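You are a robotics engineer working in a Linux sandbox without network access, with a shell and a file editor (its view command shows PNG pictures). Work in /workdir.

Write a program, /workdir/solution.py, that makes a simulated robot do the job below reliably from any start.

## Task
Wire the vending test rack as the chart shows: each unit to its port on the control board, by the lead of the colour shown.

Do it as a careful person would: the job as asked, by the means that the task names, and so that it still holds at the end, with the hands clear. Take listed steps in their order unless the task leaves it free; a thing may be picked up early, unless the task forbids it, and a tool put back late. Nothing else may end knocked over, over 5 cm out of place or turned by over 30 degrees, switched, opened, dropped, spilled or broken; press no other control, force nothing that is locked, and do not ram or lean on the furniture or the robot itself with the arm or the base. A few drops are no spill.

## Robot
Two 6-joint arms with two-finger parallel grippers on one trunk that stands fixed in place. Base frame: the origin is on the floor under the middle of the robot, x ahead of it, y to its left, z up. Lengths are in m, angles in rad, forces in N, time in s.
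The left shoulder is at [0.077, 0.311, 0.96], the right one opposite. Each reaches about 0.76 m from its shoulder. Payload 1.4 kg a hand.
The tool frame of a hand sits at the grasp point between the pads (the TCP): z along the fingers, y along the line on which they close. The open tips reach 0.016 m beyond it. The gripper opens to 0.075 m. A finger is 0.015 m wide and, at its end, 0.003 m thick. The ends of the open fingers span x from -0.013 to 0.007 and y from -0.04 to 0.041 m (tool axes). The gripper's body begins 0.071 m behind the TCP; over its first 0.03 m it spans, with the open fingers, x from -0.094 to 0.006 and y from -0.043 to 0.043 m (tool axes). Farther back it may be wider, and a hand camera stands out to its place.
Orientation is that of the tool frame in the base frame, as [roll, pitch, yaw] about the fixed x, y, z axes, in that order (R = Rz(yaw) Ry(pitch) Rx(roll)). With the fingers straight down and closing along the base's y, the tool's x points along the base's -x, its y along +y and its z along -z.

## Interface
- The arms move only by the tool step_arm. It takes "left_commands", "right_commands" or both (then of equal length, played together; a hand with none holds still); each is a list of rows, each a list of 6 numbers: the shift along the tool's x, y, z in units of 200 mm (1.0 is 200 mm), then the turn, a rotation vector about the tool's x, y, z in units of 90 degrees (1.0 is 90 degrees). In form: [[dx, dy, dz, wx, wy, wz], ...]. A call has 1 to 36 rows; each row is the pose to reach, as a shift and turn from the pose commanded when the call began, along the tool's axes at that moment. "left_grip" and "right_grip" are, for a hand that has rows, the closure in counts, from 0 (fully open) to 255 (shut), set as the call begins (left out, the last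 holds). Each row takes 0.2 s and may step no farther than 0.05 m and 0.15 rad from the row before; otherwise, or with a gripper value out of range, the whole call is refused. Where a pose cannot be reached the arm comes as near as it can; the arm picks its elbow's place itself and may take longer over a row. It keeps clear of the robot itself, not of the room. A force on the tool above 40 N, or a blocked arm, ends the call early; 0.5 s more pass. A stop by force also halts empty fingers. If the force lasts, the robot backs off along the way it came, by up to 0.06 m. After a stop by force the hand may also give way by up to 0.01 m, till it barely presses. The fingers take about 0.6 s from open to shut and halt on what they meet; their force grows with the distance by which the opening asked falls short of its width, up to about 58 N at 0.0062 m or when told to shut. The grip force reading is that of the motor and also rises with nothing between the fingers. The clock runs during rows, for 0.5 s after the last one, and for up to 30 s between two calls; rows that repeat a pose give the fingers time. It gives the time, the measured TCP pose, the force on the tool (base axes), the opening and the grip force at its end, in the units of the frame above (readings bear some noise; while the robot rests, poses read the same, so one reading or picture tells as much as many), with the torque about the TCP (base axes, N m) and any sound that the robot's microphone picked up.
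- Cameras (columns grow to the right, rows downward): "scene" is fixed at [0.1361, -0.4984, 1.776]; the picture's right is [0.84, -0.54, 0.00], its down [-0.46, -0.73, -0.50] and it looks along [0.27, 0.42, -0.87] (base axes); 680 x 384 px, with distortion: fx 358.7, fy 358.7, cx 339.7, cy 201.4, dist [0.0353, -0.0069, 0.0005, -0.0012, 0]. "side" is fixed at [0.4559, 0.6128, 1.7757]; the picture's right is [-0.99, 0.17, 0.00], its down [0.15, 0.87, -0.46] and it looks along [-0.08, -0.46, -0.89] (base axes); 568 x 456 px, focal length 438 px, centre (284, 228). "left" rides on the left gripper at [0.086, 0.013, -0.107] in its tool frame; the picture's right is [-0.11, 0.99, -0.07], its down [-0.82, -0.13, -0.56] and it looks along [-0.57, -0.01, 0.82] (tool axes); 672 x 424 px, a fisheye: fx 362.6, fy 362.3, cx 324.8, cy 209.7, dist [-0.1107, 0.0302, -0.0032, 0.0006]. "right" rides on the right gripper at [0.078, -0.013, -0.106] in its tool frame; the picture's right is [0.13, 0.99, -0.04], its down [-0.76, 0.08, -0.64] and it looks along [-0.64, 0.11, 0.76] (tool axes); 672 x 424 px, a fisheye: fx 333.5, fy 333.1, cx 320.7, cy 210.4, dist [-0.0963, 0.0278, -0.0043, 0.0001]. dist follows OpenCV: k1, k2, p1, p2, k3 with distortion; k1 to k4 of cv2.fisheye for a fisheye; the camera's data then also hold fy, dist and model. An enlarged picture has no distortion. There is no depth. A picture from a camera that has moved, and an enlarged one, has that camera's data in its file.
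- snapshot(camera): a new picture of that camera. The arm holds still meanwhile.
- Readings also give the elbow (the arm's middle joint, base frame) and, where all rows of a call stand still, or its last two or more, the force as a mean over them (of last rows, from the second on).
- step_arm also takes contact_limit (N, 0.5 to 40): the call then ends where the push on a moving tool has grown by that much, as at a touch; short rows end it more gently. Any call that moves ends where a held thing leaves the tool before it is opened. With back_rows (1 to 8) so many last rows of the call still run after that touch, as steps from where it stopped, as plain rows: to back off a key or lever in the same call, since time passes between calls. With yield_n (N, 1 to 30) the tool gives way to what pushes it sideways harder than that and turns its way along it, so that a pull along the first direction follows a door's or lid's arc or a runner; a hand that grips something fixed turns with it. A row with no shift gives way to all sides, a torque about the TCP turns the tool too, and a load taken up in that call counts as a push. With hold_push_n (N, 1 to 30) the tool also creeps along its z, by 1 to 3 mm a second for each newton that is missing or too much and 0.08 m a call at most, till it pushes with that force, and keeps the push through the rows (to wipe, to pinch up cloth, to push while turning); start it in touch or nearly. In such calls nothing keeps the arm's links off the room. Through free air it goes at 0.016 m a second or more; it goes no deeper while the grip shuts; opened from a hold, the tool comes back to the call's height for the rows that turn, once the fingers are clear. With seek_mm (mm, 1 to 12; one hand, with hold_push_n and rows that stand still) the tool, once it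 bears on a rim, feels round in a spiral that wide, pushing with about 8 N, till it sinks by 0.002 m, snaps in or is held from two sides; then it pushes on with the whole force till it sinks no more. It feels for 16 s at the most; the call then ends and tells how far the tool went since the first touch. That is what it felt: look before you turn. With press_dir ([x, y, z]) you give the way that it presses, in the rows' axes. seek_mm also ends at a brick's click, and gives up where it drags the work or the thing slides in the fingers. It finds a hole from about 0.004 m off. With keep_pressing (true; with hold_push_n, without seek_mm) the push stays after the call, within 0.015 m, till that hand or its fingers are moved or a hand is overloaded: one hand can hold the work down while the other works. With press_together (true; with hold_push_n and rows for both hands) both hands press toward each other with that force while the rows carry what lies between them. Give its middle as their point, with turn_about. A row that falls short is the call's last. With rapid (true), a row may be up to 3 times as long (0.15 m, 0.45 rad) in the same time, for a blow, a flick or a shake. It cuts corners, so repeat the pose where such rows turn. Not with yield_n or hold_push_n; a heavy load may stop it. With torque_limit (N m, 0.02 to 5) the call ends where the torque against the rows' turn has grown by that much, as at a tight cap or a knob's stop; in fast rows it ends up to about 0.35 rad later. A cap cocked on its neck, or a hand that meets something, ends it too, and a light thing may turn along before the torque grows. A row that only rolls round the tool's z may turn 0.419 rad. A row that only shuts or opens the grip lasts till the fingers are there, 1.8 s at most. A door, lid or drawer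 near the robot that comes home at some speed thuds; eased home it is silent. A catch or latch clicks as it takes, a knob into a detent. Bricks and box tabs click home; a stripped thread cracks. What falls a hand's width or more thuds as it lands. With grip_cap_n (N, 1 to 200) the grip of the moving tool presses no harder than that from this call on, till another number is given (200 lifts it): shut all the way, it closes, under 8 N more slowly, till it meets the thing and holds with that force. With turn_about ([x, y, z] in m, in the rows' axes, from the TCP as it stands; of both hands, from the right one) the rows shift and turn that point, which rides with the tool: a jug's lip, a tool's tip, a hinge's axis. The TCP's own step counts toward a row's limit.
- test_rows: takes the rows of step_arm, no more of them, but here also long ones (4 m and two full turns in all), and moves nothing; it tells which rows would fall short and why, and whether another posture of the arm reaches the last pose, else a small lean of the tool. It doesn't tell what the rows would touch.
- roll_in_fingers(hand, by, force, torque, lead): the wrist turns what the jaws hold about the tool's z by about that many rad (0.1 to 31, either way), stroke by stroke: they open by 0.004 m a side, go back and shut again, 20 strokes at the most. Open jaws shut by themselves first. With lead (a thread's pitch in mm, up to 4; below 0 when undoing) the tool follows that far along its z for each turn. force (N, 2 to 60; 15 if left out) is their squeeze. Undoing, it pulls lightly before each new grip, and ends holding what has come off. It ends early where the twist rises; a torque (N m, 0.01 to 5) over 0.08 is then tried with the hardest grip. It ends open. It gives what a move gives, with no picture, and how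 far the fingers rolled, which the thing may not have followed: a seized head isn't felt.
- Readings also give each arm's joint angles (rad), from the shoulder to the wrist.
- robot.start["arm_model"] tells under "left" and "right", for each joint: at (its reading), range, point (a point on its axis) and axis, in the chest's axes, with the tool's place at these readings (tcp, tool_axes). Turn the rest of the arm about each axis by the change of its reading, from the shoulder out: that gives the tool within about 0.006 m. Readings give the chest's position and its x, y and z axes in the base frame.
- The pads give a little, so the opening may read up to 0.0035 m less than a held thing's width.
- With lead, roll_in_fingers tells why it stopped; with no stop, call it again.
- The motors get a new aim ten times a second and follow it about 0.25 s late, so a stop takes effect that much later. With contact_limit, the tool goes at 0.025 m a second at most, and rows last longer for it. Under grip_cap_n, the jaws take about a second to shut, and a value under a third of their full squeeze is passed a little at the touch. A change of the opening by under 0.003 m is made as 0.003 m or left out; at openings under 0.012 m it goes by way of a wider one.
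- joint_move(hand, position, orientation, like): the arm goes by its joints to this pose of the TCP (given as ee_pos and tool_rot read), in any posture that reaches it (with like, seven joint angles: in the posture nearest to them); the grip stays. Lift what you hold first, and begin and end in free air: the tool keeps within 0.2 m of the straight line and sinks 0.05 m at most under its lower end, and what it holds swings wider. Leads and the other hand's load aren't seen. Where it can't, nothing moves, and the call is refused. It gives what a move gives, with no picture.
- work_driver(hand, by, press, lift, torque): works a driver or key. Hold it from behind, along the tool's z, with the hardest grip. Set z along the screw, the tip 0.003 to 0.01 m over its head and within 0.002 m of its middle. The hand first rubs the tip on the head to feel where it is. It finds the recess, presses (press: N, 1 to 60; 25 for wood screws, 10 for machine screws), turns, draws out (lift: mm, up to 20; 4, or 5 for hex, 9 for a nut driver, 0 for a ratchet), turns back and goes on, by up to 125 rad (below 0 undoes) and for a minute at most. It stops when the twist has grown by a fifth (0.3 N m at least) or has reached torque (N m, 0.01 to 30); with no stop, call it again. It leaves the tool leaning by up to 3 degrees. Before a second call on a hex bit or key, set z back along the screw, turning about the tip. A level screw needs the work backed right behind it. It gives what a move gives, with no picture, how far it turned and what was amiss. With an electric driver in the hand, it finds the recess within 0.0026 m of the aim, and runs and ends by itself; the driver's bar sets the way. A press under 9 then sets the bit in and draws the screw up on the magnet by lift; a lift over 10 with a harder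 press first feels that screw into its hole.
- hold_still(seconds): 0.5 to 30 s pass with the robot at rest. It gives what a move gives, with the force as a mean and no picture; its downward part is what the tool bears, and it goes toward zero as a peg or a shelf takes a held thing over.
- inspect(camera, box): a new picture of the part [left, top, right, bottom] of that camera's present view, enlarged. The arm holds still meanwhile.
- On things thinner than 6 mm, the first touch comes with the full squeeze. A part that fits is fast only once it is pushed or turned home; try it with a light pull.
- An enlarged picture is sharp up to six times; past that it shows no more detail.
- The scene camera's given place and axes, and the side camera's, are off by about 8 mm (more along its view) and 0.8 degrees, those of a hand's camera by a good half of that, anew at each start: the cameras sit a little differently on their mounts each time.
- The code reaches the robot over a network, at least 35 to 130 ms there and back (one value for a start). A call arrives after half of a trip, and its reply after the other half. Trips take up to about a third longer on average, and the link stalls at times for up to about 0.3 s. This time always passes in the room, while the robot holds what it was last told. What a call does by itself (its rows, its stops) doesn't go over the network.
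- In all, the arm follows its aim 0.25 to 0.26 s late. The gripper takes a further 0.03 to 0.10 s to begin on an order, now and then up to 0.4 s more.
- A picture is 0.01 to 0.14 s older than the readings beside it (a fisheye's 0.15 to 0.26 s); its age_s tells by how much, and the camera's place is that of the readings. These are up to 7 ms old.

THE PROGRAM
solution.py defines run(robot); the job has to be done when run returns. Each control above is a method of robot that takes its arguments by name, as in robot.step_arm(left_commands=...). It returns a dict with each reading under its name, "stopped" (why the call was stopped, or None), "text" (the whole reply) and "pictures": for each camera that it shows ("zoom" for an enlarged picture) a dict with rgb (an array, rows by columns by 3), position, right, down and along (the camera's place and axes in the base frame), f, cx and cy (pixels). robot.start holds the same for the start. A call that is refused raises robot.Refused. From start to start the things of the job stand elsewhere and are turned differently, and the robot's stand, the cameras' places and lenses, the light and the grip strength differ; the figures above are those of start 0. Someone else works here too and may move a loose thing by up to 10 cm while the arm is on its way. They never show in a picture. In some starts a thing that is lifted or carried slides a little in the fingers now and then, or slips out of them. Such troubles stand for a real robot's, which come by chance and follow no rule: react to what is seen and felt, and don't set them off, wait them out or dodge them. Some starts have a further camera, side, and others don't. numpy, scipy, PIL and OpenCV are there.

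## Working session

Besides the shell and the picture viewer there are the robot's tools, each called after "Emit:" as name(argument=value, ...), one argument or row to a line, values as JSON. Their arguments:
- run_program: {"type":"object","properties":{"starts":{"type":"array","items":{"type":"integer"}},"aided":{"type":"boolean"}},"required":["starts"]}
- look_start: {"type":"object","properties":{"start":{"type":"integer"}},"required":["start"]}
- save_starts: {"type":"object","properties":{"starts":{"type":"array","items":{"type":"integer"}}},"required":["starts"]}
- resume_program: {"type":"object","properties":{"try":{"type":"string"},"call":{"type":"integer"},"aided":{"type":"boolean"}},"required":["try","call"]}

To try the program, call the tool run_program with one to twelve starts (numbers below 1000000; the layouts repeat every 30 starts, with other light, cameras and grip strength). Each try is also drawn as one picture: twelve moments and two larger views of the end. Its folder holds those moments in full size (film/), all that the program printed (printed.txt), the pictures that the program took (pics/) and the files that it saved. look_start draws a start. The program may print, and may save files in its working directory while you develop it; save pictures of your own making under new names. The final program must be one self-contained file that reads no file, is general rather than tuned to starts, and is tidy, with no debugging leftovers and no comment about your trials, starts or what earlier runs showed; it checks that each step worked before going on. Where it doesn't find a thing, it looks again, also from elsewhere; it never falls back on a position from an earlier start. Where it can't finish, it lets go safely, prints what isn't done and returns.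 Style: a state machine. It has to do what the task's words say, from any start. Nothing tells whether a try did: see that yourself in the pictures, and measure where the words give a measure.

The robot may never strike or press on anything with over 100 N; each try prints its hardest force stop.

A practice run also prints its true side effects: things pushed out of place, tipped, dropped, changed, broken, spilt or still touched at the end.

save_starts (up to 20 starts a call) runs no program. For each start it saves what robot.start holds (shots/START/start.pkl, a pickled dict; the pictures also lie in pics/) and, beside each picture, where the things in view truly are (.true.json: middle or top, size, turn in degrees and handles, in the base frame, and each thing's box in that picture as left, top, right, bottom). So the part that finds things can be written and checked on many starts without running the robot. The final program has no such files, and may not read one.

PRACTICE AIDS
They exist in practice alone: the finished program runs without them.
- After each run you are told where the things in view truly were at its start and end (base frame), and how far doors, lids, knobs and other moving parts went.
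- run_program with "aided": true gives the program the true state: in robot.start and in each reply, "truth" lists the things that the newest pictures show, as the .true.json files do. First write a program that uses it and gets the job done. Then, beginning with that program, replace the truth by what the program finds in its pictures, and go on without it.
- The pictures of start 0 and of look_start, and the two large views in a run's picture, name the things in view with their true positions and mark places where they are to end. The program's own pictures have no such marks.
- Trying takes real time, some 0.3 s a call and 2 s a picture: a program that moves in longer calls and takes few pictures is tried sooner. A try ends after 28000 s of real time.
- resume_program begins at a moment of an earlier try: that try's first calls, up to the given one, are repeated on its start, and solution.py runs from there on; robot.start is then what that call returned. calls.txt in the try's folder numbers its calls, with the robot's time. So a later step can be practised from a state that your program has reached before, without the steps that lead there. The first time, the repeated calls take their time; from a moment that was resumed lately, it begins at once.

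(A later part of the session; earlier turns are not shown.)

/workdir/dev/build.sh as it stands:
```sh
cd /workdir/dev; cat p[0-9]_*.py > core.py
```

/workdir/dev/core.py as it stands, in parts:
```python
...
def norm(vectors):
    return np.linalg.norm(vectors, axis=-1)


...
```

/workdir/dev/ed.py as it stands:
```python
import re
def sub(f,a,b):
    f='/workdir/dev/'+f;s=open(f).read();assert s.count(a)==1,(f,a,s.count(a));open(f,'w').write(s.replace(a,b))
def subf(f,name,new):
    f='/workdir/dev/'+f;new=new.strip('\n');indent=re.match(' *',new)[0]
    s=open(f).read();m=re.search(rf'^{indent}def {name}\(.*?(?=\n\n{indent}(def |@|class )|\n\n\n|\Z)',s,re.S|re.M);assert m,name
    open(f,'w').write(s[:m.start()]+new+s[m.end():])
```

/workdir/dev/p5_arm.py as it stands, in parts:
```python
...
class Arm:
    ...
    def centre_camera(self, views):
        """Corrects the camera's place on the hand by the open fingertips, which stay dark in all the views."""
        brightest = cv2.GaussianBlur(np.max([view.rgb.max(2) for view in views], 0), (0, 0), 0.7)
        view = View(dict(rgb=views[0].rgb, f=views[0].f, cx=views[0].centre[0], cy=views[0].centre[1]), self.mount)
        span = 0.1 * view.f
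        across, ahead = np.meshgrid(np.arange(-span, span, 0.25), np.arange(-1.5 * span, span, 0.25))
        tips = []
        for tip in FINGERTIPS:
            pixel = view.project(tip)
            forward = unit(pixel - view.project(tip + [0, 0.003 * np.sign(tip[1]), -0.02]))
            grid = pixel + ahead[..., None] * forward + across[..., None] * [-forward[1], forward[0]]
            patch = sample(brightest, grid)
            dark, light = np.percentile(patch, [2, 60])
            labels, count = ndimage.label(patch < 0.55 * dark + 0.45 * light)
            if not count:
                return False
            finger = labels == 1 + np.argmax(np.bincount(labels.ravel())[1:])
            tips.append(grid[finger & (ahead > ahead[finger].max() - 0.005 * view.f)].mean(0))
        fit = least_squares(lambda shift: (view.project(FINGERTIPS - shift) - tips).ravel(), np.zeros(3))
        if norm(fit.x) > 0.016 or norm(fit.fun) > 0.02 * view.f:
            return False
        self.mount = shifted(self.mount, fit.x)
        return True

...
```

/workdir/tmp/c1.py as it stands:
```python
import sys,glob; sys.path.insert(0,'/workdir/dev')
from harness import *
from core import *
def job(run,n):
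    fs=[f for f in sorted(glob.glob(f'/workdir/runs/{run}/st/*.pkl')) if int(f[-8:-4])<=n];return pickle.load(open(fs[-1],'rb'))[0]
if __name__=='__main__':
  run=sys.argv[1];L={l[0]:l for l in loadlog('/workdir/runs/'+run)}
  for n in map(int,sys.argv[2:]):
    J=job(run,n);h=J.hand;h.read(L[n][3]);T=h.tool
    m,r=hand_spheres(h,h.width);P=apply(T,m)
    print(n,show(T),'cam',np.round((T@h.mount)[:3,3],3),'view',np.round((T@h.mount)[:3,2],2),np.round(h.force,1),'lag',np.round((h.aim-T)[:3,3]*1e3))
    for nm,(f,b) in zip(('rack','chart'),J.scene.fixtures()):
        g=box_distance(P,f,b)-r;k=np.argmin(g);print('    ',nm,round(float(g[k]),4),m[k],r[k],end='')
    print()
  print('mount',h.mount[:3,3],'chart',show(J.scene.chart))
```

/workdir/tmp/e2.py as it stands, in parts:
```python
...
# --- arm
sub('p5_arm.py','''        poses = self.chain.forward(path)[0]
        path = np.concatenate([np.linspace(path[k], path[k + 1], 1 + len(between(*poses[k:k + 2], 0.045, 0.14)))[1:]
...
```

```bash
cd /workdir && cat dev/p7_hand.py
```

```text
# ---------------------------------------------------------------------------------------------- what a hand can do

HOIST_HEIGHT = 0.45
LIGHT_STRAIN, FIRM_STRAIN = 0.028, 0.055
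OVERVIEWS = ((-0.07, 0.16, 0.2, 0, 22), (-0.09, 0.05, 0.16, -10, 35), (-0.12, 0.24, 0.24, -20, 25))


def hold_at(lean):
    """The hand's pose against a plug that it holds by the rear of the body, with the fingertips off the table."""
    return pose([-0.016 * np.sin(lean), 0, 0.016 * np.cos(lean) - 0.0013], tool_axes(0, lean))


def twisted(yaw, tilt):
    """The offset of a grasp that is askew to its plug. The jaws will turn the plug, so they take it deeper."""
    askew = abs(np.sin(yaw))
    deeper = [0.005 * ramp(askew, 0.45, 0.75), 0, -0.0025 * ramp(askew, 0.3, 0.55)]
    return pose(rotation=rot(UP * yaw) @ rot(AHEAD * tilt)) @ pose(deeper)


class Grasp:
    def __init__(self, plug, twist, hold, opening):
        self.plug, self.twist, self.hold, self.opening, self.pitch = plug, twist, hold, opening, 0.0

    def tool(self):
        plug = level(self.plug[:3, 3], heading_of(self.plug)) @ pose(rotation=rot(LEFT * self.pitch))
        return plug @ self.twist @ self.hold


class Hand(Arm):
    """An arm that knows the scene and keeps clear of it."""

    def __init__(self, robot, name, scene):
        super().__init__(robot, name)
        self.scene = scene
        self.hold = self.off_rack = None
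        self.failed_grasps = []

    @property
    def held(self):
        return self.tool @ inv(self.hold)

    def mirrored(self, x, y, z, heading, lean):
        """A pose given for the left hand (angles in degrees), as this hand takes it on its own side."""
        return self.within_reach(pose([x, self.side * y, z], tool_axes(self.side * heading * DEG, lean * DEG)))

    def way_to(self, target):
        """Waypoints to a pose that rise as far as it takes to pass over what is in the way."""
        ends, ways = np.array([self.aim, target]), []
        gaps = self.scene.room(self, ends, self.width)
        for height in (0, 0.08, 0.12, 0.16, 0.2, 0.25, 0.3):
            raised = [self.within_reach(shifted(T, UP * max(0, height - T[2, 3]))) for T in ends]
            poses = np.array(route([ends[0], *raised, target], 0.015))
            from_ends = norm(poses[:, None, :3, 3] - ends[:, :3, 3])
            wanted = np.minimum(0.025, (gaps - 0.003 + 0.1 * from_ends).min(1))
            ways.append((min(0, (self.scene.room(self, poses, self.width) - wanted).min()), [*raised, target]))
            if ways[-1][0] == 0:
                break
        return max(ways, key=lambda way: way[0])[1]

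    def travel(self, target, step=0.04, **options):
        for _ in range(2):
            self.move(*self.way_to(target), step=step, **options)
            if self.command_known:
                break
            self.restate()

    def park(self):
        place = self.base @ pose([0.28, 0.45 * self.side, 1.0], tool_axes(0, 20 * DEG))
        if norm(np.r_[difference(self.aim, place)]) > 0.05:
            self.travel(place)

    def sight_rack(self):
        """Places the hand against the rack anew. As the rack may have slid, all else is shifted alike in its frame."""
        rack = track_rack(self.look(np.array([0, np.clip(self.tool[1, 3], -0.22, 0.21), SOCKET_HEIGHT]), 0.75))
        if rack is None:
            rack = find_rack(self.picture([0, -0.2], 1.0))
        if rack is None:
            return False
        assumed, seen = self.tool[:3, 3], apply(inv(rack), self.tool[:3, 3])
        change = level([*seen[:2], assumed[2]], -heading_of(rack)) @ pose(-assumed)
        self.scene.carry_over(change)
        self.partner.base = change @ self.partner.base
        self.base = shifted(change @ self.base, (seen - assumed)[2] * UP)
        return True

    def overlook_rack(self):
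        for sight in OVERVIEWS:
            self.travel(self.mirrored(*sight), width=OPEN, rest=1)
            if self.sight_rack():
                return True
        return False

    def close_up(self, plug):
        distance = norm(plug[:3, 3] - (self.tool @ self.mount)[:3, 3])
        return self.look(plug[:3, 3], np.clip(0.04 / distance, 0.16, 0.3))

    def confirm(self, lead, plug, reach=0.015):
        """A closer look at a plug that should lie about here. Gives its pose and how sure that is."""
        guesses = [level([*plug[:2, 3], PLUG_HEIGHT], heading_of(plug) + turn * DEG) for turn in (0, -15, 15)]
        return lying_plug(self.close_up(plug), lead.colour, lead.shape, guesses, reach)

    def plan_grasp(self, plug, width, leans, yaws, goals, tilts):
        """The best grasp on a plug with which the hand can bring it to a goal (the earlier ones are preferred),
        and that goal; or None. Grasps like those that have failed are shunned."""
        holds, others = np.array([hold_at(lean * DEG) for lean in leans]), self.scene.others(plug)
        ends = (np.array(goals) @ holds[:, None]).reshape(-1, 4, 4)
        served = (self.solve(ends)[1] & (self.scene.room(self, ends, width) > 0.001)).reshape(len(holds), -1)
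        choices = np.array(list(itertools.product(np.flatnonzero(served.any(1)), yaws, tilts)))
        if not len(choices):
            return None
        for opening in width + np.array([0.022, 0.013]):
            grasps = [Grasp(plug, twisted(yaw * DEG, tilt * DEG), holds[k], opening) for k, yaw, tilt in choices]
            tools = np.array([grasp.tool() for grasp in grasps])
            room = np.min([self.scene.room(self, [shifted(T, UP * rise) for T in tools], opening, others)
                           for rise in (0, 0.03, 0.06)], 0)
            goal = served.argmax(1)[choices[:, 0]]
            askew = np.abs(wrap(2 * choices[:, 1] * DEG)) / 2 + np.abs(choices[:, 2]) * DEG
            cost = 0.1 * choices[:, 0] + askew + 0.3 * goal + 2 * (np.abs(choices[:, 1]) > 90)
            cost = cost - 80 * np.minimum(room, 0.014) + 0.5 * ~self.solve(tools, 0.1)[1]
            for failed in self.failed_near(plug):
                cost += np.exp(-(norm(rotvec(tools[:, :3, :3] @ failed[:3, :3].T)) / 0.2) ** 2)
            cost[(room < 0.004) | ~self.solve(tools, 0.045)[1]] = np.inf
            if np.isfinite(cost.min()):
                return grasps[np.argmin(cost)], goals[goal[np.argmin(cost)]]
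        return None

    def refit(self, grasp, plug):
        """Fits a grasp to where its plug is now seen, following the plug's pitch as far as there is room."""
        grasp.plug = plug
        for grasp.pitch in np.linspace(-np.arcsin(plug[2, 0]), 0, 5):
            if self.scene.room(self, [grasp.tool()], grasp.opening)[0] > 0.003 and self.solve([grasp.tool()])[1][0]:
                break

    def failed_near(self, plug):
        return [tool for tool in self.failed_grasps if norm((tool - plug)[:2, 3]) < 0.02]

    def has_plug(self, shape):
        return 0.0105 < self.width < shape.width + 0.0015

    def measure_hold(self, lead):
        """Looks how the plug sits in the fingers. False if it is not seen there."""
        if not self.has_plug(lead.shape):
            return False
        view = self.close_up(self.held)
        plug, score = held_plug(view, lead.colour, lead.shape, self.held)
        if score < 0.42 or filling(view, lead.colour, lead.shape, plug) < 0.25:
            return False
        self.hold = inv(plug) @ self.tool
        return True

    def can_insert(self):
        """The plug sits so that fingers, gripper and camera stay clear when it goes home."""
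        return self.hold[0, 3] < -0.003 and 31 * DEG < np.arcsin(self.hold[0, 2]) < 54 * DEG

    def pull(self, *waypoints, strain=LIGHT_STRAIN):
        """Draws a lead along in short stages. False, with the cable eased, as soon as it holds the hand back."""
        eased = self.aim
        for stage in route([self.aim, *waypoints], 0.03):
            if self.move(stage, step=0.025) or self.lag > strain:
                self.move(eased, step=0.025)
                return False
            eased = stage if self.lag < LIGHT_STRAIN else eased
        return True

    def press(self, plug, force, sideways=0.0):
        """Pushes the held plug ahead with this force. Bearing down as well keeps the rack's ends from sliding,
        and the arm's aim near the hand."""
        on_feet = force * (0.5 + 0.5 * abs(plug[1, 3]) / FOOT_Y)
        least = max(0.1 * force * (force > 9) + 0.25 * min(force, 0), (on_feet - SLIDING_FORCE) / FOOT_FRICTION)
        for down in np.arange(least, least + 13):
            angles = self.loaded(plug @ self.hold, plug[:3, 3] + BODY_HALF * AHEAD, [force, sideways, -down])
            if norm((self.true_pose(angles)[0] - self.tool)[:3, 3]) < 0.16 or down > 0.55 * force:
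                break
        return self.drive([(self.command + angles) / 2, angles, angles])

    def first_reached(self, poses, margin):
        reached = self.solve(poses, margin)[1]
        return poses[np.argmax(reached) if reached.any() else -1]

    def tip_rack(self, way):
        """Pushes a unit's face up and away with one pad (1), or draws it nearer by its top's rear edge (-1),
        till two of the rack's feet are just off the table."""
        if way > 0:
            contact, width, gap = np.array([0.003, OPEN / 2 * -self.side, 0.016]), OPEN, -0.02
            touches = [pose(FRONT_TOPS[self.name], tool_axes(-self.side * np.pi / 2, 0, self.side * lean * DEG))
                       for lean in (32, 38, 44)]
        else:
            contact, width, gap = np.array([0.006, 0, -0.012]), 0.012, 0.012
            touches = [pose(REAR_TOPS[self.name], tool_axes(0, lean * DEG, 30 * DEG)) for lean in range(14, 45, 3)]
        self.off_rack = self.first_reached([shifted(T, gap * AHEAD) @ pose(-contact) for T in touches], 0.12)
        upward = 0.55 if way > 0 else min(0.3, np.tan(36 * DEG - np.arcsin(self.off_rack[0, 2])))
        self.travel(shifted(self.off_rack, 0.04 * UP), width=width)
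        self.move(self.off_rack, shifted(self.off_rack, -1.5 * gap * AHEAD), step=0.012, rest=1)
        touch = shifted(self.off_rack, (self.tool - self.off_rack)[0, 3] * AHEAD)
        force, gone = 6.0, 0.0
        while True:
            tipped = np.clip(gone - 0.0004 * force, 0, 0.045)
            enough = tipped > 0.011 or force > 25 or norm(difference(self.tool, self.aim)[1]) > 0.56
            push = (1 - tipped / 0.075 - 0.05 * enough) * np.array([way * force, 0, min(upward * force, force - 5)])
            target = shifted(touch, [way * (gone + 0.002), 0, 0.7 * min(tipped, 0.015)])
            if self.drive([self.loaded(target, apply(target, contact), push)]) or enough:
                return
            before, gone = gone, way * (apply(self.tool, contact) - apply(touch, contact))[0]
            force += gone - before < 0.002

    def lower_rack(self):
        if self.off_rack is not None:
            self.drive(np.linspace(self.command, self.solve([self.off_rack], 0.01)[0][0], 18))
            self.off_rack = None
            self.move(shifted(self.aim, 0.06 * UP), step=0.02)
            self.overlook_rack()
            self.park()

    def aloft(self, x, y):
        """A pose high over this place on the hand's own side, leant forward as far as it takes to reach it."""
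        poses = [pose([x, self.side * y, HOIST_HEIGHT]) @ hold_at(lean * DEG) for lean in range(40, 71, 5)]
        return self.within_reach(self.first_reached(poses, 0.03))

    def in_socket(self, lead, socket):
        """The pose of this lead's plug in a socket, or None if none is seen there."""
        view, home = self.close_up(seat(socket)), seat(socket)
        guesses = [shifted(home, -AHEAD * out) for out in (0, 0.004, 0.008)]
        score, plug = match_plug(view, lead.colour, lead.shape, guesses, 0.003)
        plug, support = fit_plug(view, lead.colour, lead.shape, plug, home, np.r_[0.01, 0.001, 1e-4, [0.02] * 3])
        return plug if min(score, support) > 0.3 and filling(view, lead.colour, lead.shape, plug) > 0.4 else None

    def let_go(self, retreat):
        self.grip(min(OPEN, self.width + 0.014))
        self.hold = None
        self.move(shifted(self.aim, retreat), step=0.015, rest=1)
```

```bash
cd /workdir && cat dev/dbg.py dev/stub_full.py tmp/sum.py; python3 tmp/sum.py 048
```

```text
from harness import *
import core,functools,traceback
from core import *
from exp import true_rack,true_plugs
def fmt(x):
    if isinstance(x,np.ndarray) and x.shape==(4,4): return show(x)
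    if isinstance(x,(tuple,list)): return '('+', '.join(map(fmt,x))+')'
    if isinstance(x,(float,np.floating)): return '%.2f'%x
    if isinstance(x,Grasp): return f'twist {show(x.twist)[10:]} hold {show(x.hold)} open {x.opening:.3f} plug {show(x.plug)}'
    return str(x)
def spy(cls,name,extra=lambda s,*a:''):
    f=getattr(cls,name)
    @functools.wraps(f)
    def g(s,*a,**k):
        r=f(s,*a,**k);print('     ',name,fmt(r),extra(s,*a));return r
    setattr(cls,name,g)
spy(Hand,'confirm');spy(Hand,'plan_grasp');spy(Hand,'in_socket');spy(Hand,'measure_hold',lambda s,*a:f'w {s.width} {fmt(s.hold)}')
spy(Arm,'centre_camera',lambda s,*a:np.round((s.mount-s.given_mount)[:3,3]*1e3,1));spy(Arm,'calibrate',lambda s,*a:fmt(inv(s.base)))
spy(Hand,'sight_rack',lambda s,*a:'W '+fmt(inv(s.base)) if s.hold is None else fmt(s.held))
spy(Hand,'press',lambda s,p,f,*a:f'F {f} {'snap'*s.snaps} read {np.round(s.force,1)} enc {fmt(s.held)} w {s.width}')
_d=Arm.drive
def drive(s,*a,**k):
    r=_d(s,*a,**k)
    if r or s.robot.last.get('heard'): print('      !!',s.name,r,s.robot.last.get('heard'),fmt(s.tool),np.round(s.force,1))
    fr=sys._getframe(1)
    if fr.f_code.co_name in('tip_rack','tug') and fr.f_locals['force']>8:print('      ',fr.f_code.co_name,fr.f_locals['force'],np.round(s.tool[:3,3]*1e3,1),'lag %.3f'%s.lag,np.round(s.force),s.width)
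    return r
spy(Hand,'pull',lambda s,*a:np.round(s.tool[:3,3]*1e3));spy(Arm,'settle',lambda s,T,w:np.round((s.tool-T)[:3,3]*1e3,1))
Arm.drive=drive
def save(job,state):
    os.makedirs('st',exist_ok=True);robot=job.hands[0].robot
    for h in job.hands:h.robot=None
    pickle.dump((job,state.__name__),open(f'st/{robot.n:04d}.pkl','wb'))
    for h in job.hands:h.robot=robot
def loop(job,state,stop=lambda job,state:False):
    robot=job.hands[0].robot;t0=time.time();last=-1
    while state and not stop(job,state):
        tr=''
        if robot.rack and job.lead: tr=fmt(true_plugs(robot.truth,job.lead.colour,true_rack([robot.rack])))
        print(f'[{robot.n}] t={robot.clock:.0f} rt={time.time()-t0:.0f}',state.__name__.upper(),job.lead and job.lead.colour,job.socket,tr if state.__name__ in('plan','enter','choose_lead','check','drag','put_back') else '')
        if robot.n!=last: save(job,state)
        last=robot.n
        try: state=state()
        except Exception: traceback.print_exc(file=sys.stdout);break
    print('END',sorted(job.scene.filled),len(job.scene.filled))
def run(robot,stop=lambda job,state:False):
    sys.stdout=open('out.txt','w',1)
    job=Job(Proxy(robot));loop(job,job.calibrate,stop)
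def patch(job):
    if not hasattr(job,'latched'):
        job.latched=set(job.scene.filled);job.repushes=dict.fromkeys(SOCKETS,0)
        for h in job.hands:h.snaps=0;h.failed_grasps=[]
    for h in job.hands:h.__dict__.setdefault('off_rack',None);h.__dict__.setdefault('command_known',True)
    job.hands[1].partner,job.hands[0].partner=job.hands
    for l in job.leads:l.__dict__.setdefault('tippings',0);l.__dict__.setdefault('caught',False)
    return job
def restore(robot,run,n):
    sys.stdout=open('out.txt','w',1)
    job,name=pickle.load(open(f'/workdir/runs/{run}/st/{n:04d}.pkl','rb'));robot=Proxy(robot,n)
    for h in job.hands:h.robot=robot
    return patch(job),getattr(job,name,None)
import sys,time
sys.path.insert(0,'/workdir/dev')
import dbg,core
core.PICKS_PER_LEAD=10
def run(robot):
    t=time.time(); dbg.run(robot,lambda job,state:time.time()-t>3000)
import sys,re,glob
ab=dict(CHOOSE_LEAD='',LOCATE='l',PLAN='',PICK='P',CARRY='c',ALIGN='a',ENTER='e',PUSH='u',CHECK='R',DRAG='D',PLAN_DRAG='',SET_ASIDE='s',PUT_BACK='T',BACK_OUT='b',REGRIP='G',HOIST='H',LAY_DOWN='L',RECOVER='X',FREE='F',LAND='',WITHDRAW='W')
for p in sys.argv[1:]:
  for d in sorted(glob.glob(f'/workdir/runs/{p}*'),key=lambda d:int(d.split('start')[1])):
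    o='';col=None;last=''
    for l in open(d+'/out.txt'):
        m=re.match(r'\[(\d+)\] t=(\d+) rt=(\d+) (\w+) (\w+) (\w+)',l)
        if m:
            if m[4]=='LOCATE' and m[5]!=col: col=m[5];o+=f'\n    {col}@{m[1]}:'
            o+=(' ' if m[4]=='LOCATE' else '')+ab.get(m[4],f'<{m[4].lower()}>' if col else '');last=m[0]
            if m[4]=='CHECK':o+=f'({m[6][:2]},{F})' if F else '';F=''
        elif 'press' in l:
            if 'snap' in l and F=='-':F=re.search(r' F (\S+)',l)[1]
        elif '!!' in l and ' None ' not in l:o+='!'
        elif 'plan_grasp None' in l:o+='-'
        elif 'measure_hold False' in l:o+='?'
        elif 'in_socket None' in l:o+='0'
        elif 'sight_rack False' in l:o+='#'
        elif 'centre_camera False' in l:o+=' nocentre'
        elif l.startswith('END') or 'Error' in l or 'Refused' in l:o+='\n    '+l.strip()[-70:]
        if m and m[4] in('ENTER','REGRIP'):F='-'
    print(d.split('/')[-1],last,o)
048_start300 [682] t=768 rt=1213 FINISH red COINS 
    blue@45: lPcaeuR(KE,14) lPcaeuR(A,14)
    green@120: lPcaeuR(E,14) lPcaeuR(BI,14)
    yellow@191: lPH!FT lDs lDs lPHcaeuR(B,14) lPcaeuR(CO,14)
    white@365: l--PH!FT l-------------------DFs lPHcaeuR(C,16) lPcaeuR(DI,14)
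    red@558: lPHcaeuR(D,12) lPcaeuR(MO,14)RRRRRRRRRR<finish>
    'B', 'BILLS', 'C', 'COINS', 'D', 'DISPLAY', 'E', 'KEYPAD', 'MOTOR'] 10
048_start301 [565] t=611 rt=1025 FINISH red COINS 
    blue@45: lPcaeuR(KE,16) lPcaeuR(A,14)
    green@117: lPcaeuR(E,14) lPcaeuR(BI,16)
    yellow@191: l-PHcL lPcaeuR(B,14) lPcaeuR(CO,14)
    white@302: lPHFcaeuR(C,16) lPcaeuR(DI,12)
    red@422: l-PHcL lPcaeuR(D,12) lPcaeuR(MO,12)RRRRRRRRRR<finish>
    'B', 'BILLS', 'C', 'COINS', 'D', 'DISPLAY', 'E', 'KEYPAD', 'MOTOR'] 10
048_start302 [603] t=638 rt=1071 FINISH red COINS 
    blue@45: lPcaeuR(KE,14) lPcaeuR(A,14)
    green@118: lPcaeuR(E,14) lPcaeuR(BI,16)
    yellow@193: l-------Ds lPHcabaeuR(B,16) lPcabaeuR(CO,14)
    white@346: lPHcaeuR(C,18) lPcaeuR(DI,10)
    red@436: l-----Ds l-PW lPHcaeuR(D,14) lPcaeuR(MO,12)RRRRRRRRRR<finish>
    'B', 'BILLS', 'C', 'COINS', 'D', 'DISPLAY', 'E', 'KEYPAD', 'MOTOR'] 10
048_start303 [616] t=698 rt=1124 FINISH red COINS 
    blue@45: lPcaeuR(KE,16) lPcaeuR(A,12)
    green@118: lPcaeuR(BI,12) lPcaeuR(E,14)
    yellow@194: l------Ds lPHcaeuR(B,12) lPcaeuR(CO,14)
    white@315: lPHFFc?aXL lPcaeuR(DI,14) lPcaeuR(C,16)
    red@493: lPHcaeuR(D,12) lPcaeuR(MO,12)RRRRRRRRRR<finish>
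    'B', 'BILLS', 'C', 'COINS', 'D', 'DISPLAY', 'E', 'KEYPAD', 'MOTOR'] 10
048_start304 [580] t=624 rt=1044 FINISH red COINS 
    blue@45: lPcaeuR(KE,14) lPcaeuR(A,14)
    green@116: lPcaeuR(E,14) lPcaeuR(BI,16)
    yellow@191: l-----Ds lPHcaeuR(B,16) lPc?a?XL lPcaeuR(CO,12)
    white@361: lPHcaeuR(C,16) lPcaeuR(DI,12)
    red@449: lPHcaeuR(D,16) lPcaeuR(MO,16)RRRRRRRRRR<finish>
    'B', 'BILLS', 'C', 'COINS', 'D', 'DISPLAY', 'E', 'KEYPAD', 'MOTOR'] 10
048_start305 [589] t=702 rt=918 FINISH red C  nocentre
    blue@45: lPW lPW lPW lPW lPW lPW lPW lPW lPW lPW
    green@172: lPcaeuR(E,12) lPcaeuR(BI,14)
    yellow@242: l-PW l-PW l-PW lPW lPW lPW lPW lPW lPW lPW
    white@389: lPHcaeuR(C,18) lPcaeuR(DI,12)
    red@480: lPHcaeuR(D,16) lPcaeuR(MO,14)RRRRRR<finish>
    END ['BILLS', 'C', 'D', 'DISPLAY', 'E', 'MOTOR'] 6
048_start306 [831] t=966 rt=1814 FINISH red COINS 
    blue@45: lPcaeuR(KE,12) lPcaeuR(A,16)
    green@118: lPcaeuR(E,14) lPcaeuR(BI,14)
    yellow@189: l-PHcL lPcaeuR(B,16) lPcaeuR(CO,12)
    white@302: l--PHFFT lDFFFFT lDFFFFT lDFFT l-------------Ds l---DFT
    red@711: lPHcaeuR(D,14) lPcaeuR(MO,18)RRRRRRRR<finish>
    END ['A', 'B', 'BILLS', 'COINS', 'D', 'E', 'KEYPAD', 'MOTOR'] 8
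048_start307 [502] t=549 rt=914 FINISH red COINS 
    blue@45: lPcaeuR(KE,14) lPcaeuR(A,18)
    green@124: lPcaeuR(BI,16) lPcaeuR(E,14)
    yellow@196: lPHcaeuR(B,16) lPcaeuR(CO,14)
    white@286: lPHcaeuR(C,16) lPcaeuR(DI,14)
    red@381: lPHcaeuR(D,12) lPcaeuR(MO,14)RRRRRRRRRR<finish>
    'B', 'BILLS', 'C', 'COINS', 'D', 'DISPLAY', 'E', 'KEYPAD', 'MOTOR'] 10
048_start308 [756] t=889 rt=1356 FINISH red COINS 
    blue@45: lPcaeuR(KE,14) lPcaeuR(A,12)
    green@117: lPcaeuR(E,14) lPcaeuR(BI,14)
    yellow@194: l------------------Ds l-----Ds l--PHFcL lPcaeuR(B,16) lPcaeuR(CO,14)
    white@410: l-----------Ds l-PHFcL l-PcL lPcaeuR(C,14) lPcaeuR(DI,12)
    red@604: l-----Ds lPHcaeuR(D,10) lPcaeuR(MO,14)RRRRRRRRRR<finish>
    'B', 'BILLS', 'C', 'COINS', 'D', 'DISPLAY', 'E', 'KEYPAD', 'MOTOR'] 10
048_start309 [770] t=891 rt=1371 FINISH red COINS 
    blue@45: lPcaeuR(KE,14) lPcaeuR(A,12)
    green@121: lPcaeuR(E,12) lPcaebaebaebaebaebaeuR(BI,14)
    yellow@276: l---Ds lPDs lPHFcaeuR(B,14) lPW lPc?a?XL lPcaeuR(CO,12)
    white@540: lPHcL lPcaeuR(C,16) lPcaeuR(DI,16)
    red@650: lPHcaeuR(D,12) lPcaeuR(MO,14)RRRRRRRRRR<finish>
    'B', 'BILLS', 'C', 'COINS', 'D', 'DISPLAY', 'E', 'KEYPAD', 'MOTOR'] 10
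048_start310 [624] t=698 rt=1133 FINISH red COINS 
    blue@45: lPcaeuR(KE,16) lPcaeuR(A,14)
    green@119: lPcaeuR(BI,12) lPcaeuR(E,12)
    yellow@190: lPHcaeuR(B,16) lPcaeuR(CO,14)
    white@282: l-------Ds l-PHFcL lPcaeuR(C,18) lPcaeuR(DI,10)
    red@454: l----Ds lPHcL lPcaeuR(D,12) lPcaeuR(MO,14)RRRRRRRRRR<finish>
    'B', 'BILLS', 'C', 'COINS', 'D', 'DISPLAY', 'E', 'KEYPAD', 'MOTOR'] 10
048_start311 [609] t=670 rt=1140 FINISH red COINS 
    blue@45: lPcaeuR(KE,18) lPcaeuR(A,14)
    green@120: lPcaeuR(E,14) lPcaeuR(BI,12)
    yellow@191: lPHcaeuR(B,16) lPc?a?XL lPc?a?XL lPcaeuR(CO,14)
    white@343: l-PHFcL lPcaeuR(C,16) lPcaeuR(DI,14)
    red@488: lPHcaeuR(D,12) lPcaeuR(MO,14)RRRRRRRRRR<finish>
    'B', 'BILLS', 'C', 'COINS', 'D', 'DISPLAY', 'E', 'KEYPAD', 'MOTOR'] 10
```

```bash
cd /workdir && cat tmp/cen.py; echo ------; cat tmp/ft.py; echo -----; cat dev/harness.py; echo ----; cat tmp/mv.py; cat tmp/o.py; ls runs/048_start305 | head; ls runs/048_start305/pics | head -5; df -h /workdir | tail -1
```

```text
# centre_camera over all runs: shift, residual, picture
import sys; sys.path.insert(0,'/workdir/tmp')
from c1 import *
import core,copy
ims=[];labs=[];seen=set();rows=[]
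got={}
_ls=core.least_squares
def ls(f,x,**k):
    r=_ls(f,x,**k);got['r']=r;got['tips']=sys._getframe(1).f_locals.get('tips');got['view']=sys._getframe(1).f_locals.get('view');return r
core.least_squares=ls
for d in sorted(sum([glob.glob(f'/workdir/runs/{r}*') for r in sys.argv[1:]],[]),reverse=True):
    s=d.split('start')[1]
    if s in seen or not os.path.exists(d+'/st/0000.pkl'):continue
    seen.add(s);J=pickle.load(open(d+'/st/0000.pkl','rb'))[0]
    for h in J.hands:
        V=[loadview(f) for f in sorted(glob.glob(d+f'/v/*_{h.name[0]}_calibrate.pkl'))]
        got.clear();ok=h.centre_camera(V);r=got.get('r')
        res=norm(r.fun)/V[0].f if r else 1
        rows.append((res,s,h.name,ok,r and np.round(r.x*1e3,1)))
        if not ok or res>.011 or norm(r.x)>.012:
            v=got['view'];im=np.max([x.rgb for x in V],0).astype(np.uint8)
            for p in v.project(FINGERTIPS):cv2.circle(im,tuple(map(int,p)),2,(255,0,0),-1)
            for p in got['tips']:cv2.circle(im,tuple(map(int,p)),2,(0,200,0),-1)
            ims.append(im[:int(im.shape[0]*.7)]);labs.append(f'{s} {h.name} {ok} {res:.3f} {np.round(r.x*1e3,1)}')
print(len(rows),V[0].f,V[0].rgb.shape,'res pct',np.percentile([r[0] for r in rows],[50,90,99]),'shift sd',np.std([r[4] for r in rows],0),'mean',np.mean([r[4] for r in rows],0))
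for r in sorted(rows,key=lambda r:-r[0])[:5]+sorted(rows,key=lambda r:-norm(r[4]))[:5]:print(r)
if ims:montage(ims[:6],2,'/workdir/tmp/m.png',1,labs)
------
import glob,re,sys
for f in sorted(sum([glob.glob(f'/workdir/runs/{r}_*/out.txt') for r in sys.argv[1:]],[])):
    seq=[];out=[]
    for l in list(open(f))+['']:
        m=re.match(r'\s+tip_rack ([\d.]+) \[\s*([-\d.]+)\s+([-\d.]+)\s+([-\d.]+)\s*\] lag ([\d.]+)',l)
        if m: seq.append(list(map(float,m.groups())))
        elif seq and '!!' not in l:
            if seq[0][1]>75: out.append('%s F%.0f lag%.0f x%.0f z%.0f'%('L' if seq[0][2]>0 else 'R',seq[-1][0],1e3*max(s[4] for s in seq),seq[0][1]-min(s[1] for s in seq),seq[-1][3]-seq[0][3]))
            seq=[]
    if out: print(f.split('/')[3],' | '.join(out))
-----
import sys,pickle,time,os,json,numpy as np,cv2
sys.path.insert(0,'/workdir/dev')
import core
np.set_printoptions(precision=4,suppress=True,linewidth=170)
class Proxy:
    def __init__(s,robot,n=0):
        s.r=robot;s.clock=0;s.start=robot.start;s.Refused=robot.Refused;s.n=n;s.truth=robot.start.get('truth');s.log=open('log.pkl','wb');s.last=None;s.rack=([t for t in s.truth or [] if 'rack' in t['name']]+[None])[0]
    def __getattr__(s,name):
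        def f(**k):
            t=time.time();o=getattr(s.r,name)(**k);s.n+=1;s.last=o;s.clock=o.get('clock',s.clock)
            if o.get('truth'):
                s.truth=o['truth']
                for u in s.truth:
                    if 'rack' in u['name']: s.rack=u
            pickle.dump((s.n,name,k,{a:b for a,b in o.items() if a!='pictures'},time.time()-t),s.log);s.log.flush()
            return o
        return f
_look=core.Arm.picture
def look(self,*a,**k):
    v=_look(self,*a,**k);os.makedirs('v',exist_ok=True)
    fr=sys._getframe(1)
    while fr.f_code.co_name in('look','close_up'):fr=fr.f_back
    tag=fr.f_code.co_name
    v.tag=f'{self.robot.n:04d}_{self.name[0]}_{tag}'
    pickle.dump(dict(png=cv2.imencode('.png',v.rgb.astype(np.uint8))[1],f=v.f,c=v.centre,camera=v.camera,tool=self.tool,reading=self.reading,mount=self.mount,width=self.width,base=self.base,angles=self.angles,truth=self.robot.last.get('truth')),open(f'v/{v.tag}.pkl','wb'))
    return v
core.Arm.picture=look
def loadview(f):
    d=pickle.load(open(f,'rb'));v=core.View(dict(rgb=cv2.imdecode(d['png'],1),f=d['f'],cx=d['c'][0],cy=d['c'][1]),d['camera']);v.d=d;v.tag=f;return v
def loadlog(run):
    L=[];f=open(run+'/log.pkl','rb')
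    while 1:
        try:L.append(pickle.load(f))
        except Exception: return L
def montage(ims,cols,out,sc=1,labels=None):
    ims=[cv2.resize(np.clip(i,0,255).astype(np.uint8),None,fx=sc,fy=sc,interpolation=cv2.INTER_AREA if sc<1 else cv2.INTER_CUBIC) for i in ims]
    H=max(i.shape[0] for i in ims);W=max(i.shape[1] for i in ims);M=np.zeros((H*((len(ims)+cols-1)//cols),W*cols,3),np.uint8)
    for k,i in enumerate(ims):
        if i.ndim==2:i=np.dstack([i]*3)
        if labels:
            cv2.putText(i,str(labels[k]),(3,14),0,.5,(0,0,0),3);cv2.putText(i,str(labels[k]),(3,14),0,.5,(0,255,255),1)
        M[k//cols*H:k//cols*H+i.shape[0],k%cols*W:k%cols*W+i.shape[1]]=i
    cv2.imwrite(out,M[:,:,::-1])
def show(T): return f"{np.round(T[:3,3]*1000,1)} rpy{np.round(np.degrees(core.Rotation.from_matrix(T[:3,:3]).as_euler('xyz')),1)}"
def crop(v,P,shape,size=330,half=.03,col=(0,255,0),others=()):
    c=v.project(P[:3,3]);k=size/(2*half*v.scale(P[:3,3]))
    M=np.array([[-k,0,size/2+k*c[0]],[0,-k,size/2+k*c[1]]])
    im=np.clip(cv2.warpAffine(v.rgb,M,(size,size),flags=cv2.INTER_CUBIC),0,255).astype(np.uint8)
    for T,cl in [(P,col)]+list(others):
        for p in core.plug_outline(v,shape,T)[1]:
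            q=M@np.r_[p,1];cv2.circle(im,(int(q[0]*16),int(q[1]*16)),12,cl,-1,cv2.LINE_AA,4)
    return im

def save_arms(arms,*extra,name='arms.pkl'):
    robot=arms[0].robot
    for a in arms: a.robot=None
    pickle.dump((arms,robot.n,extra),open(name,'wb'));print('saved at call',robot.n)
    for a in arms: a.robot=robot
def load_arms(robot,run,name='arms.pkl'):
    arms,n,extra=pickle.load(open(f'/workdir/runs/{run}/{name}','rb'));robot=Proxy(robot,n)
    for a in arms: a.robot=robot
    return (robot,arms)+tuple(extra)
----
import sys,glob;sys.path.insert(0,'/workdir/dev')
from harness import *
d=sys.argv[1];fs=[]
for a in sys.argv[2:]:
    lo,hi=(map(int,a.split('-')) if '-' in a else (int(a),int(a)))
    fs+=[f for f in sorted(glob.glob(f'/workdir/runs/{d}/v/*.pkl')) if lo<=int(f.split('/')[-1][:4])<=hi]
vs=[loadview(f) for f in fs]
ims=[cv2.resize(v.rgb[::-1,::-1],(420,int(420*v.rgb.shape[0]/v.rgb.shape[1])),interpolation=cv2.INTER_AREA) for v in vs]
montage(ims,4 if len(ims)>6 else 3,'/workdir/tmp/m.png',labels=[f.split('/')[-1][:-4] for f in fs]);print(len(fs))
import sys,re
d,a,b=sys.argv[1:4];n=0
for l in open(f'/workdir/runs/{d}/out.txt'):
    m=re.match(r'\[(\d+)\]',l)
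    if m:n=int(m[1])
    if int(a)<=n<int(b):print(re.sub(r' +',' ',re.sub(r'( r?t=\d+|rpy|True )','',l.rstrip())).replace('[ ','[').replace(' ]',']'))
calls.txt
film
film.png
log.pkl
out.txt
pics
printed.txt
solution.py
st
v
000_left.json
000_left.png
000_right.json
000_right.png
000_scene.json
/dev/vda        252G   24G   58G  29% /
```

```bash
cd /workdir && cat dev/p4_plug.py
```

```text
# ---------------------------------------------------------------------------------------------- the plugs

BODY_HALF = 0.013
PLUG_HEIGHT = 0.007
PLUG_BOX = np.array([[[-0.03, -0.009, -0.007], [0.025, 0.009, 0.007]]])
CABLE_RADIUS = 0.002
ATTITUDES = ((0 * UP, 0, 0), (16 * DEG * LEFT, 0.003, 0.06), (90 * DEG * AHEAD, 0.002, 0.12))
LIKELY, SURE = 0.35, 0.56
HUES = {"yellow": 97 * DEG, "green": 38 * DEG, "blue": -57 * DEG, "red": 175 * DEG}


def rings(*sections):
    turns = np.linspace(0, 2 * np.pi, 36, endpoint=False)
    return np.array([[x, radius * np.cos(turn), radius * np.sin(turn)] for x, radius in sections for turn in turns])


def rounded_box(half, radius):
    bulges = unit(np.array([way for way in itertools.product((0, 1, 2), repeat=3) if 2 in way], float))
    signs = np.array(list(itertools.product((-1, 1), repeat=3)))
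    return (signs[:, None] * (np.array(half) - radius + radius * bulges)).reshape(-1, 3)


class Shape:
    """A kind of plug. Its frame is in the middle of the body, with x toward the nose."""

    def __init__(self, is_round, width, nose, body):
        self.is_round, self.width, self.nose, self.body = is_round, width, nose, body
        self.boot = rings((-0.013, 0.0042), (-0.0235, 0.0027))
        self.tip = np.array([BODY_HALF + nose, 0, 0])


CABLE_ROOT = rings((-0.0235, CABLE_RADIUS))
FLAT = Shape(False, 0.018, 0.012, rounded_box([BODY_HALF, 0.009, 0.007], 0.002))
ROUND = Shape(True, 0.014, 0.0095, rings((-0.013, 0.006), (-0.012, 0.007), (0.012, 0.007), (0.013, 0.006)))


def outline(view, vertices, frame, count):
    """Evenly spaced points of a convex part that lie on its outline: in its frame, in the picture, and normals."""
    pixels = view.project(vertices, frame)
    hull = cv2.convexHull(pixels.astype(np.float32), returnPoints=False)[:, 0]
    hull = np.r_[hull, hull[0]]
    sides = np.diff(pixels[hull], axis=0)
    lengths = np.r_[0, np.cumsum(norm(sides))]
    places = (np.arange(count) + 0.5) / count * lengths[-1]
    points = np.stack([np.interp(places, lengths, column) for column in vertices[hull].T], 1)
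    along = unit(sides[np.clip(np.searchsorted(lengths, places) - 1, 0, len(sides) - 1)])
    return points, view.project(points, frame), along[:, ::-1] * [1, -1]


def beyond(pixels, rim, normals):
    """How far pixels lie outside an outline (below zero: inside)."""
    return (pixels @ normals.T - (rim * normals).sum(1)).max(-1)


def tint(rgb, colour):
    """A measure that rises by about one from the table to a lead of this colour."""
    r, g, b = np.moveaxis(np.log(rgb + 12), -1, 0)
    if colour == "yellow":
        return 3.5 * np.clip(g - b - np.maximum(1.5 * (r - g), 2 * (g - r) - 0.15), -0.05, 0.5) + 0.3 * r
    if colour == "blue":
        return 3 * np.clip(np.minimum(g - r + 0.5 * (b - g), 2 * (b - g)), -0.1, 0.5)
    if colour == "green":
        return 2.5 * np.clip(g - np.maximum(r, 2 * b - g), -0.1, 0.6)
    if colour == "red":
        return 2.5 * (r - g)
    if colour == "table":
        return np.clip(r - (g + b) / 2, 0.05, 0.3)
    if colour == "white":
        return 2.5 * np.minimum(np.minimum(r, g), b)
    return -1.5 * np.maximum(np.maximum(r, g), b)


def plug_outline(view, shape, plug):
    """The visible outline of body and boot: model points, pixels, normals, and which belong to the boot."""
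    body, boot = outline(view, shape.body, plug, 64), outline(view, shape.boot, plug, 28)
    points, pixels, normals = outline(view, CABLE_ROOT, plug, 20)
    from_behind = apply(inv(plug), view.camera[:3, 3])[0] < -BODY_HALF
    scale = view.scale(plug[:3, 3])
    noseward = unit(body[1].mean(0) - boot[1].mean(0))
    visible = np.r_[(beyond(body[1], *boot[1:]) > 0.0003 * scale) | ~from_behind,
                    ((beyond(boot[1], *body[1:]) > 0.0003 * scale) | from_behind)
                    & ((boot[2] @ noseward > -0.75) | ~from_behind),
                    (normals @ noseward > 0.3) & from_behind]
    on_boot = np.arange(len(visible)) >= len(body[0])
    root = points, pixels, -normals
    return [np.concatenate(parts)[visible] for parts in zip(body, boot, root)] + [on_boot[visible]]


def match_plug(view, colour, shape, guesses, reach, boot_share=0.35):
    """Slides each guess over the picture, up to reach either way. Gives the best score (0 to 1) and its pose."""
    scale = view.scale(guesses[0][:3, 3])
    images = view.tint(colour, 0.0005 * scale), view.tint("black", 0.0005 * scale)
    steps = np.arange(-reach, reach + 1e-6, 0.0015)
    shifts = np.stack(np.meshgrid(steps, steps), -1).reshape(-1, 1, 2) * scale
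    best = (-np.inf, guesses[0])
    for guess in guesses:
        _, pixels, normals, on_boot = plug_outline(view, shape, guess)
        score = 0
        for image, part, weight in zip(images, (~on_boot, on_boot), (1 - boot_share, boot_share)):
            inner, outer = (sample(image, (pixels + side * scale * normals)[part][::2] + shifts)
                            for side in (-0.0016, 0.0016))
            score = score + weight * np.clip(inner - outer, -0.3, 1).sum(1) / max(inner.shape[1], 7)
        if score.max() > best[0]:
            ray = view.rays(view.project(guess[:3, 3]) + shifts[np.argmax(score), 0])
            best = (score.max(), pose(view.camera[:3, 3] + ray * view.f / scale, guess[:3, :3]))
    return best


def fit_plug(view, colour, shape, plug, expected, spread, spans=(0.002, 0.0015, 0.001, 0.0006, 0.0005)):
    """Fits the outline to the picture's edges, starting from plug and held to the expected pose within spread
    (in its own axes). Gives the pose and the share of the outline that lies on edges."""
    scale = view.scale(plug[:3, 3])
    for span in spans:
        points, pixels, normals, on_boot = plug_outline(view, shape, plug)
        reach, blur = max(1.5, span * scale), max(0.7, 0.00015 * scale)
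        offsets, heights = np.where(on_boot, find_steps(view.tint("black"), pixels, normals, reach, blur),
                                    find_steps(view.tint(colour), pixels, normals, reach, blur))
        if span < 0.001:
            offsets, heights = find_steps(view.rgb / 60, pixels, normals, reach, blur)
        found = pixels + offsets[:, None] * normals
        use = view.holds(pixels) & (heights > 0.12)

        def residuals(step):
            return ((view.project(points[use], nudged(plug, step)) - found[use]) * normals[use]).sum(1)

        def priors(step):
            return np.r_[difference(np.eye(4), inv(expected) @ nudged(plug, step))] / spread

        step, errors = robust_fit(residuals, priors, 6, reach / 2.5)
        plug = nudged(plug, step)
    return plug, (1 - ramp(np.abs(errors) / max(0.8, 0.0002 * scale), 0.5, 1.5)).sum() / len(points)


def held_plug(view, colour, shape, expected):
    """A plug in the fingers, seen from behind: first its rear, then its pitch about the rear by the far edges."""
    starts = [match_plug(view, colour, shape, [expected], 0.009, boot_share)[1] for boot_share in (0.35, 0.8)]
    plug, _ = max((fit_plug(view, colour, shape, start, expected, np.r_[0.01, 0.004, 0.01, 0.03, 0.04, 0.02])
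                   for start in starts), key=lambda fit: fit[1])
    fits = []
    for pitch in np.arange(-18, 19, 2) * DEG:
        start = plug @ pose(-BODY_HALF * AHEAD, rot(LEFT * pitch)) @ pose(BODY_HALF * AHEAD)
        fit, support = fit_plug(view, colour, shape, start, start, np.r_[0.01, 0.002, 0.004, 0.03, 0.03, 0.01],
                                (0.0007, 0.0005, 0.0003))
        fits.append((support - 0.35 * abs(pitch), fit))
    return max(fits, key=lambda fit: fit[0])[::-1]


def filling(view, colour, shape, plug):
    """The share of the body's outline that is filled with this colour."""
    _, rim, _ = outline(view, shape.body, plug, 20)
    inside, around = (rim.mean(0) + (rim - rim.mean(0)) * np.reshape(sizes, (-1, 1, 1))
                      for sizes in ([0.2, 0.45, 0.7], [1.5, 1.8]))
    r, g, b = np.moveaxis(np.log(sample(view.rgb, inside) + 12), -1, 0)
    if colour in HUES:
        right_hue = np.abs(wrap(np.arctan2(g - b, g - r) - HUES[colour])) < 28 * DEG
    else:
        right_hue = np.hypot(g - b, g - r) < 0.27
    image = view.tint(colour)
    filled = right_hue & (sample(image, inside) > np.percentile(sample(image, around), 35) + 0.2)
    beside_boot = beyond(inside, *outline(view, shape.boot, plug, 12)[1:]) > 0
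    return np.average(filled, weights=beside_boot + 0.2)


def ridge(view, colour, places, across):
    """How far a cable of this colour stands out at these places from what lies to both sides of it."""
    left, middle, right = (sample(view.tint(colour), view.project(places + side * across))
                           for side in (0.005, 0, -0.005))
    return (middle - np.maximum(left, right)) * view.holds(view.project(places))


def tail(view, colour, plug):
    """How clearly (0 to 1) a cable leaves the rear of a level plug, straight or bent."""
    lengths, bends = np.meshgrid(np.arange(0.004, 0.019, 0.002), np.arange(-80, 81, 10))
    places = apply(plug, np.stack([-0.0235 - lengths, bends * lengths ** 2 / 2, -5 * lengths ** 2], -1))
    return ramp(ridge(view, colour, places, plug[:3, 1]), 0.05, 0.4).mean(1).max()


def lying_plug(view, colour, shape, guesses, reach):
    """The plug that lies near one of these level poses (flat, nose down or on edge), and how sure that is (0 to 1)."""
    score, guess = match_plug(view, colour, shape, guesses, reach)
    if score < 0.3 or filling(view, colour, shape, guess) < 0.55:
        return guess, 0.0
    reverse = guess @ pose(rotation=rot(UP * np.pi))
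    if tail(view, colour, reverse) > 0.25 + 2 * tail(view, colour, guess):
        guess = match_plug(view, colour, shape, [reverse], 0.009)[1]
    fits = []
    for tilt, rise, rarity in ATTITUDES[:3 - shape.is_round]:
        starts = [guess @ pose(rotation=rot(UP * turn * DEG) @ rot(tilt)) for turn in range(-16, 17, 8)]
        plug = match_plug(view, colour, shape, starts, 0.0045)[1]
        plug[:3, 3] = view.at_height(view.project(plug[:3, 3]), PLUG_HEIGHT + rise)
        plug, support = fit_plug(view, colour, shape, plug, plug, np.r_[0.005, 0.005, 0.005, 0.15, 0.1, 0.3])
        score = min(match_plug(view, colour, shape, [plug], 0)[0], 2 * filling(view, colour, shape, plug) - 0.9)
        fits.append((support - rarity, plug, min(score, support + 0.15)))
    return max(fits, key=lambda fit: fit[0])[1:]


def find_plugs(view, colour, shape, scene):
    """The plugs of one colour that lie on the table, the surest first, each with how sure it is."""
    grid = np.moveaxis(np.mgrid[-0.35:0.5:0.002, -0.8:0.8:0.002, 0.009:1:1][..., 0], 0, -1)
    pixels = view.project(grid)
    plan = sample(view.tint(colour, 1.0), pixels)
    blobs = cv2.GaussianBlur(cv2.morphologyEx(plan, cv2.MORPH_TOPHAT, np.ones((23, 23))), (0, 0), 2.5)
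    peaks = (blobs == cv2.dilate(blobs, np.ones((9, 9)))) & (blobs > 0.35) & view.holds(pixels, 8)
    places = grid[peaks][np.argsort(-blobs[peaks])]
    found = [lying_plug(view, colour, shape, [level(place, turn * DEG) for turn in range(0, 360, 20)], 0.006)
             for place in places[scene.on_bare_table(places) & ~scene.hidden(view, places)][:14] - 0.002 * UP]
    return distinct([(plug, sureness) for plug, sureness in found if sureness > LIKELY])


def distinct(found):
    kept = []
    for plug, sureness in sorted(found, key=lambda item: -item[1]):
        if all(norm(plug[:3, 3] - other[:3, 3]) > 0.018 for other, _ in kept):
            kept.append((plug, sureness))
    return kept


def trace_cable(views, colour, plug, scene):
    """Points along the cable that leaves a lying plug, 5 mm apart, as far as these views show it. They may cross
    the table's rim, but not follow it."""
    paths = apply(plug, [[[-0.027, 0, 0]]]) * [1, 1, 0] + CABLE_RADIUS * UP
    headings, scores = np.array([heading_of(plug) + np.pi]), np.zeros(1)
    turns = np.arange(-30, 31, 6) * DEG
    best, best_score = paths[0], 0.0
    for _ in range(50):
        tried = (headings[:, None] + turns).ravel()
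        ahead = np.stack([np.cos(tried), np.sin(tried), 0 * tried], 1)
        places = np.repeat(paths[:, -1], len(turns), 0) + 0.005 * ahead
        shown = np.max([np.clip(ridge(view, colour, places, np.cross(UP, ahead)), 0, 4) * ~scene.hidden(view, places)
                        for view in views], 0)
        inside, before = scene.inside_edge(places), scene.inside_edge(places - 0.005 * ahead)
        shown *= (inside > -0.04) & ((np.abs(inside) > 0.012) | (np.abs(inside - before) > 0.002))
        totals = (scores[:, None] - 1.5 * turns ** 2).ravel() + np.tanh(1.2 * shown) + 0.05 * shown - 0.35
        order = np.argsort(-totals)
        order = order[np.sort(np.unique(np.c_[places / 0.001, tried / 0.1][order].round(), True, axis=0)[1])[:40]]
        paths = np.concatenate([paths[order // len(turns)], places[order, None]], 1)
        headings, scores = tried[order], totals[order]
        if scores[0] > best_score:
            best, best_score = paths[0], scores[0]
        elif scores[0] < best_score - 2.5:
            break
    return best
```

```bash
cd /workdir && python3 - <<'E'
import sys;sys.path.insert(0,'dev')
from ed import *
sub('p5_arm.py','span = 0.1 * view.f','span = 0.14 * view.f')
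sub('p5_arm.py','norm(fit.x) > 0.016 or','norm(fit.x) > 0.035 or')
E
sh dev/build.sh; time python3 tmp/cen.py 048 047 041 040 039; grep -n "measure_hold False" -B3 runs/048_start304/out.txt runs/048_start309/out.txt runs/048_start311/out.txt runs/048_start303/out.txt| grep -E "CARRY|False" | cut -c1-200
```

```text
88 334.4 (672, 672, 3) res pct [0.0019 0.0035 0.0076] shift sd [4.2716 3.097  4.9026] mean [-0.3273  0.8011  0.8761]
(np.float64(0.012001813892988582), '34', 'right', True, array([-2.4,  2.9, -1.1]))
(np.float64(0.00694700719789268), '78', 'left', True, array([4.9, 1.3, 1. ]))
(np.float64(0.005937919076656537), '306', 'left', True, array([-5.6,  7.8,  9.7]))
(np.float64(0.005202208450980614), '96', 'left', True, array([-4.2, -2.8,  5.8]))
(np.float64(0.0049169890696564135), '83', 'left', True, array([ 1.6, -3.6, -2.8]))
(np.float64(0.002307124736360919), '305', 'left', True, array([-3. , -0.8, 18.2]))
(np.float64(0.003359983239136987), '43', 'right', True, array([ 9.4,  3.8, -9.4]))
(np.float64(0.005937919076656537), '306', 'left', True, array([-5.6,  7.8,  9.7]))
(np.float64(0.002305803270101133), '76', 'left', True, array([-9.5, -1.7,  8.3]))
(np.float64(0.0024536929244662986), '68', 'right', True, array([ 9.6,  7.4, -3.7]))
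runs/048_start304/out.txt-207-[311] t=344 rt=526 CARRY yellow COINS 
runs/048_start304/out.txt:209:      measure_hold False w 0.0171 [-10.3   0.   11. ] rpy[180.  40. 180.]
runs/048_start304/out.txt:211:      measure_hold False w 0.0171 [-10.3   0.   11. ] rpy[180.  40. 180.]
runs/048_start309/out.txt-309-[489] t=560 rt=842 CARRY yellow COINS 
runs/048_start309/out.txt:311:      measure_hold False w 0.0132 [-10.9   0.   10.4] rpy[180.  43. 180.]
runs/048_start309/out.txt:313:      measure_hold False w 0.0132 [-10.9   0.   10.4] rpy[180.  43. 180.]
runs/048_start311/out.txt-189-[272] t=300 rt=455 CARRY yellow COINS 
runs/048_start311/out.txt:191:      measure_hold False w 0.013 [-10.3   0.   11. ] rpy[180.  40. 180.]
runs/048_start311/out.txt:193:      measure_hold False w 0.013 [-10.3   0.   11. ] rpy[180.  40. 180.]
runs/048_start311/out.txt-208-[296] t=326 rt=506 CARRY yellow COINS 
runs/048_start311/out.txt:210:      measure_hold False w 0.013 [-10.3   0.   11. ] rpy[180.  40. 180.]
runs/048_start311/out.txt:212:      measure_hold False w 0.013 [-10.3   0.   11. ] rpy[180.  40. 180.]
runs/048_start303/out.txt-270-[407] t=474 rt=738 CARRY white C 
runs/048_start303/out.txt:272:      measure_hold False w 0.0124 [-10.3   0.   11. ] rpy[180.  40. 180.]
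real	0m16.089s
user	0m16.049s
sys	0m0.267s
```

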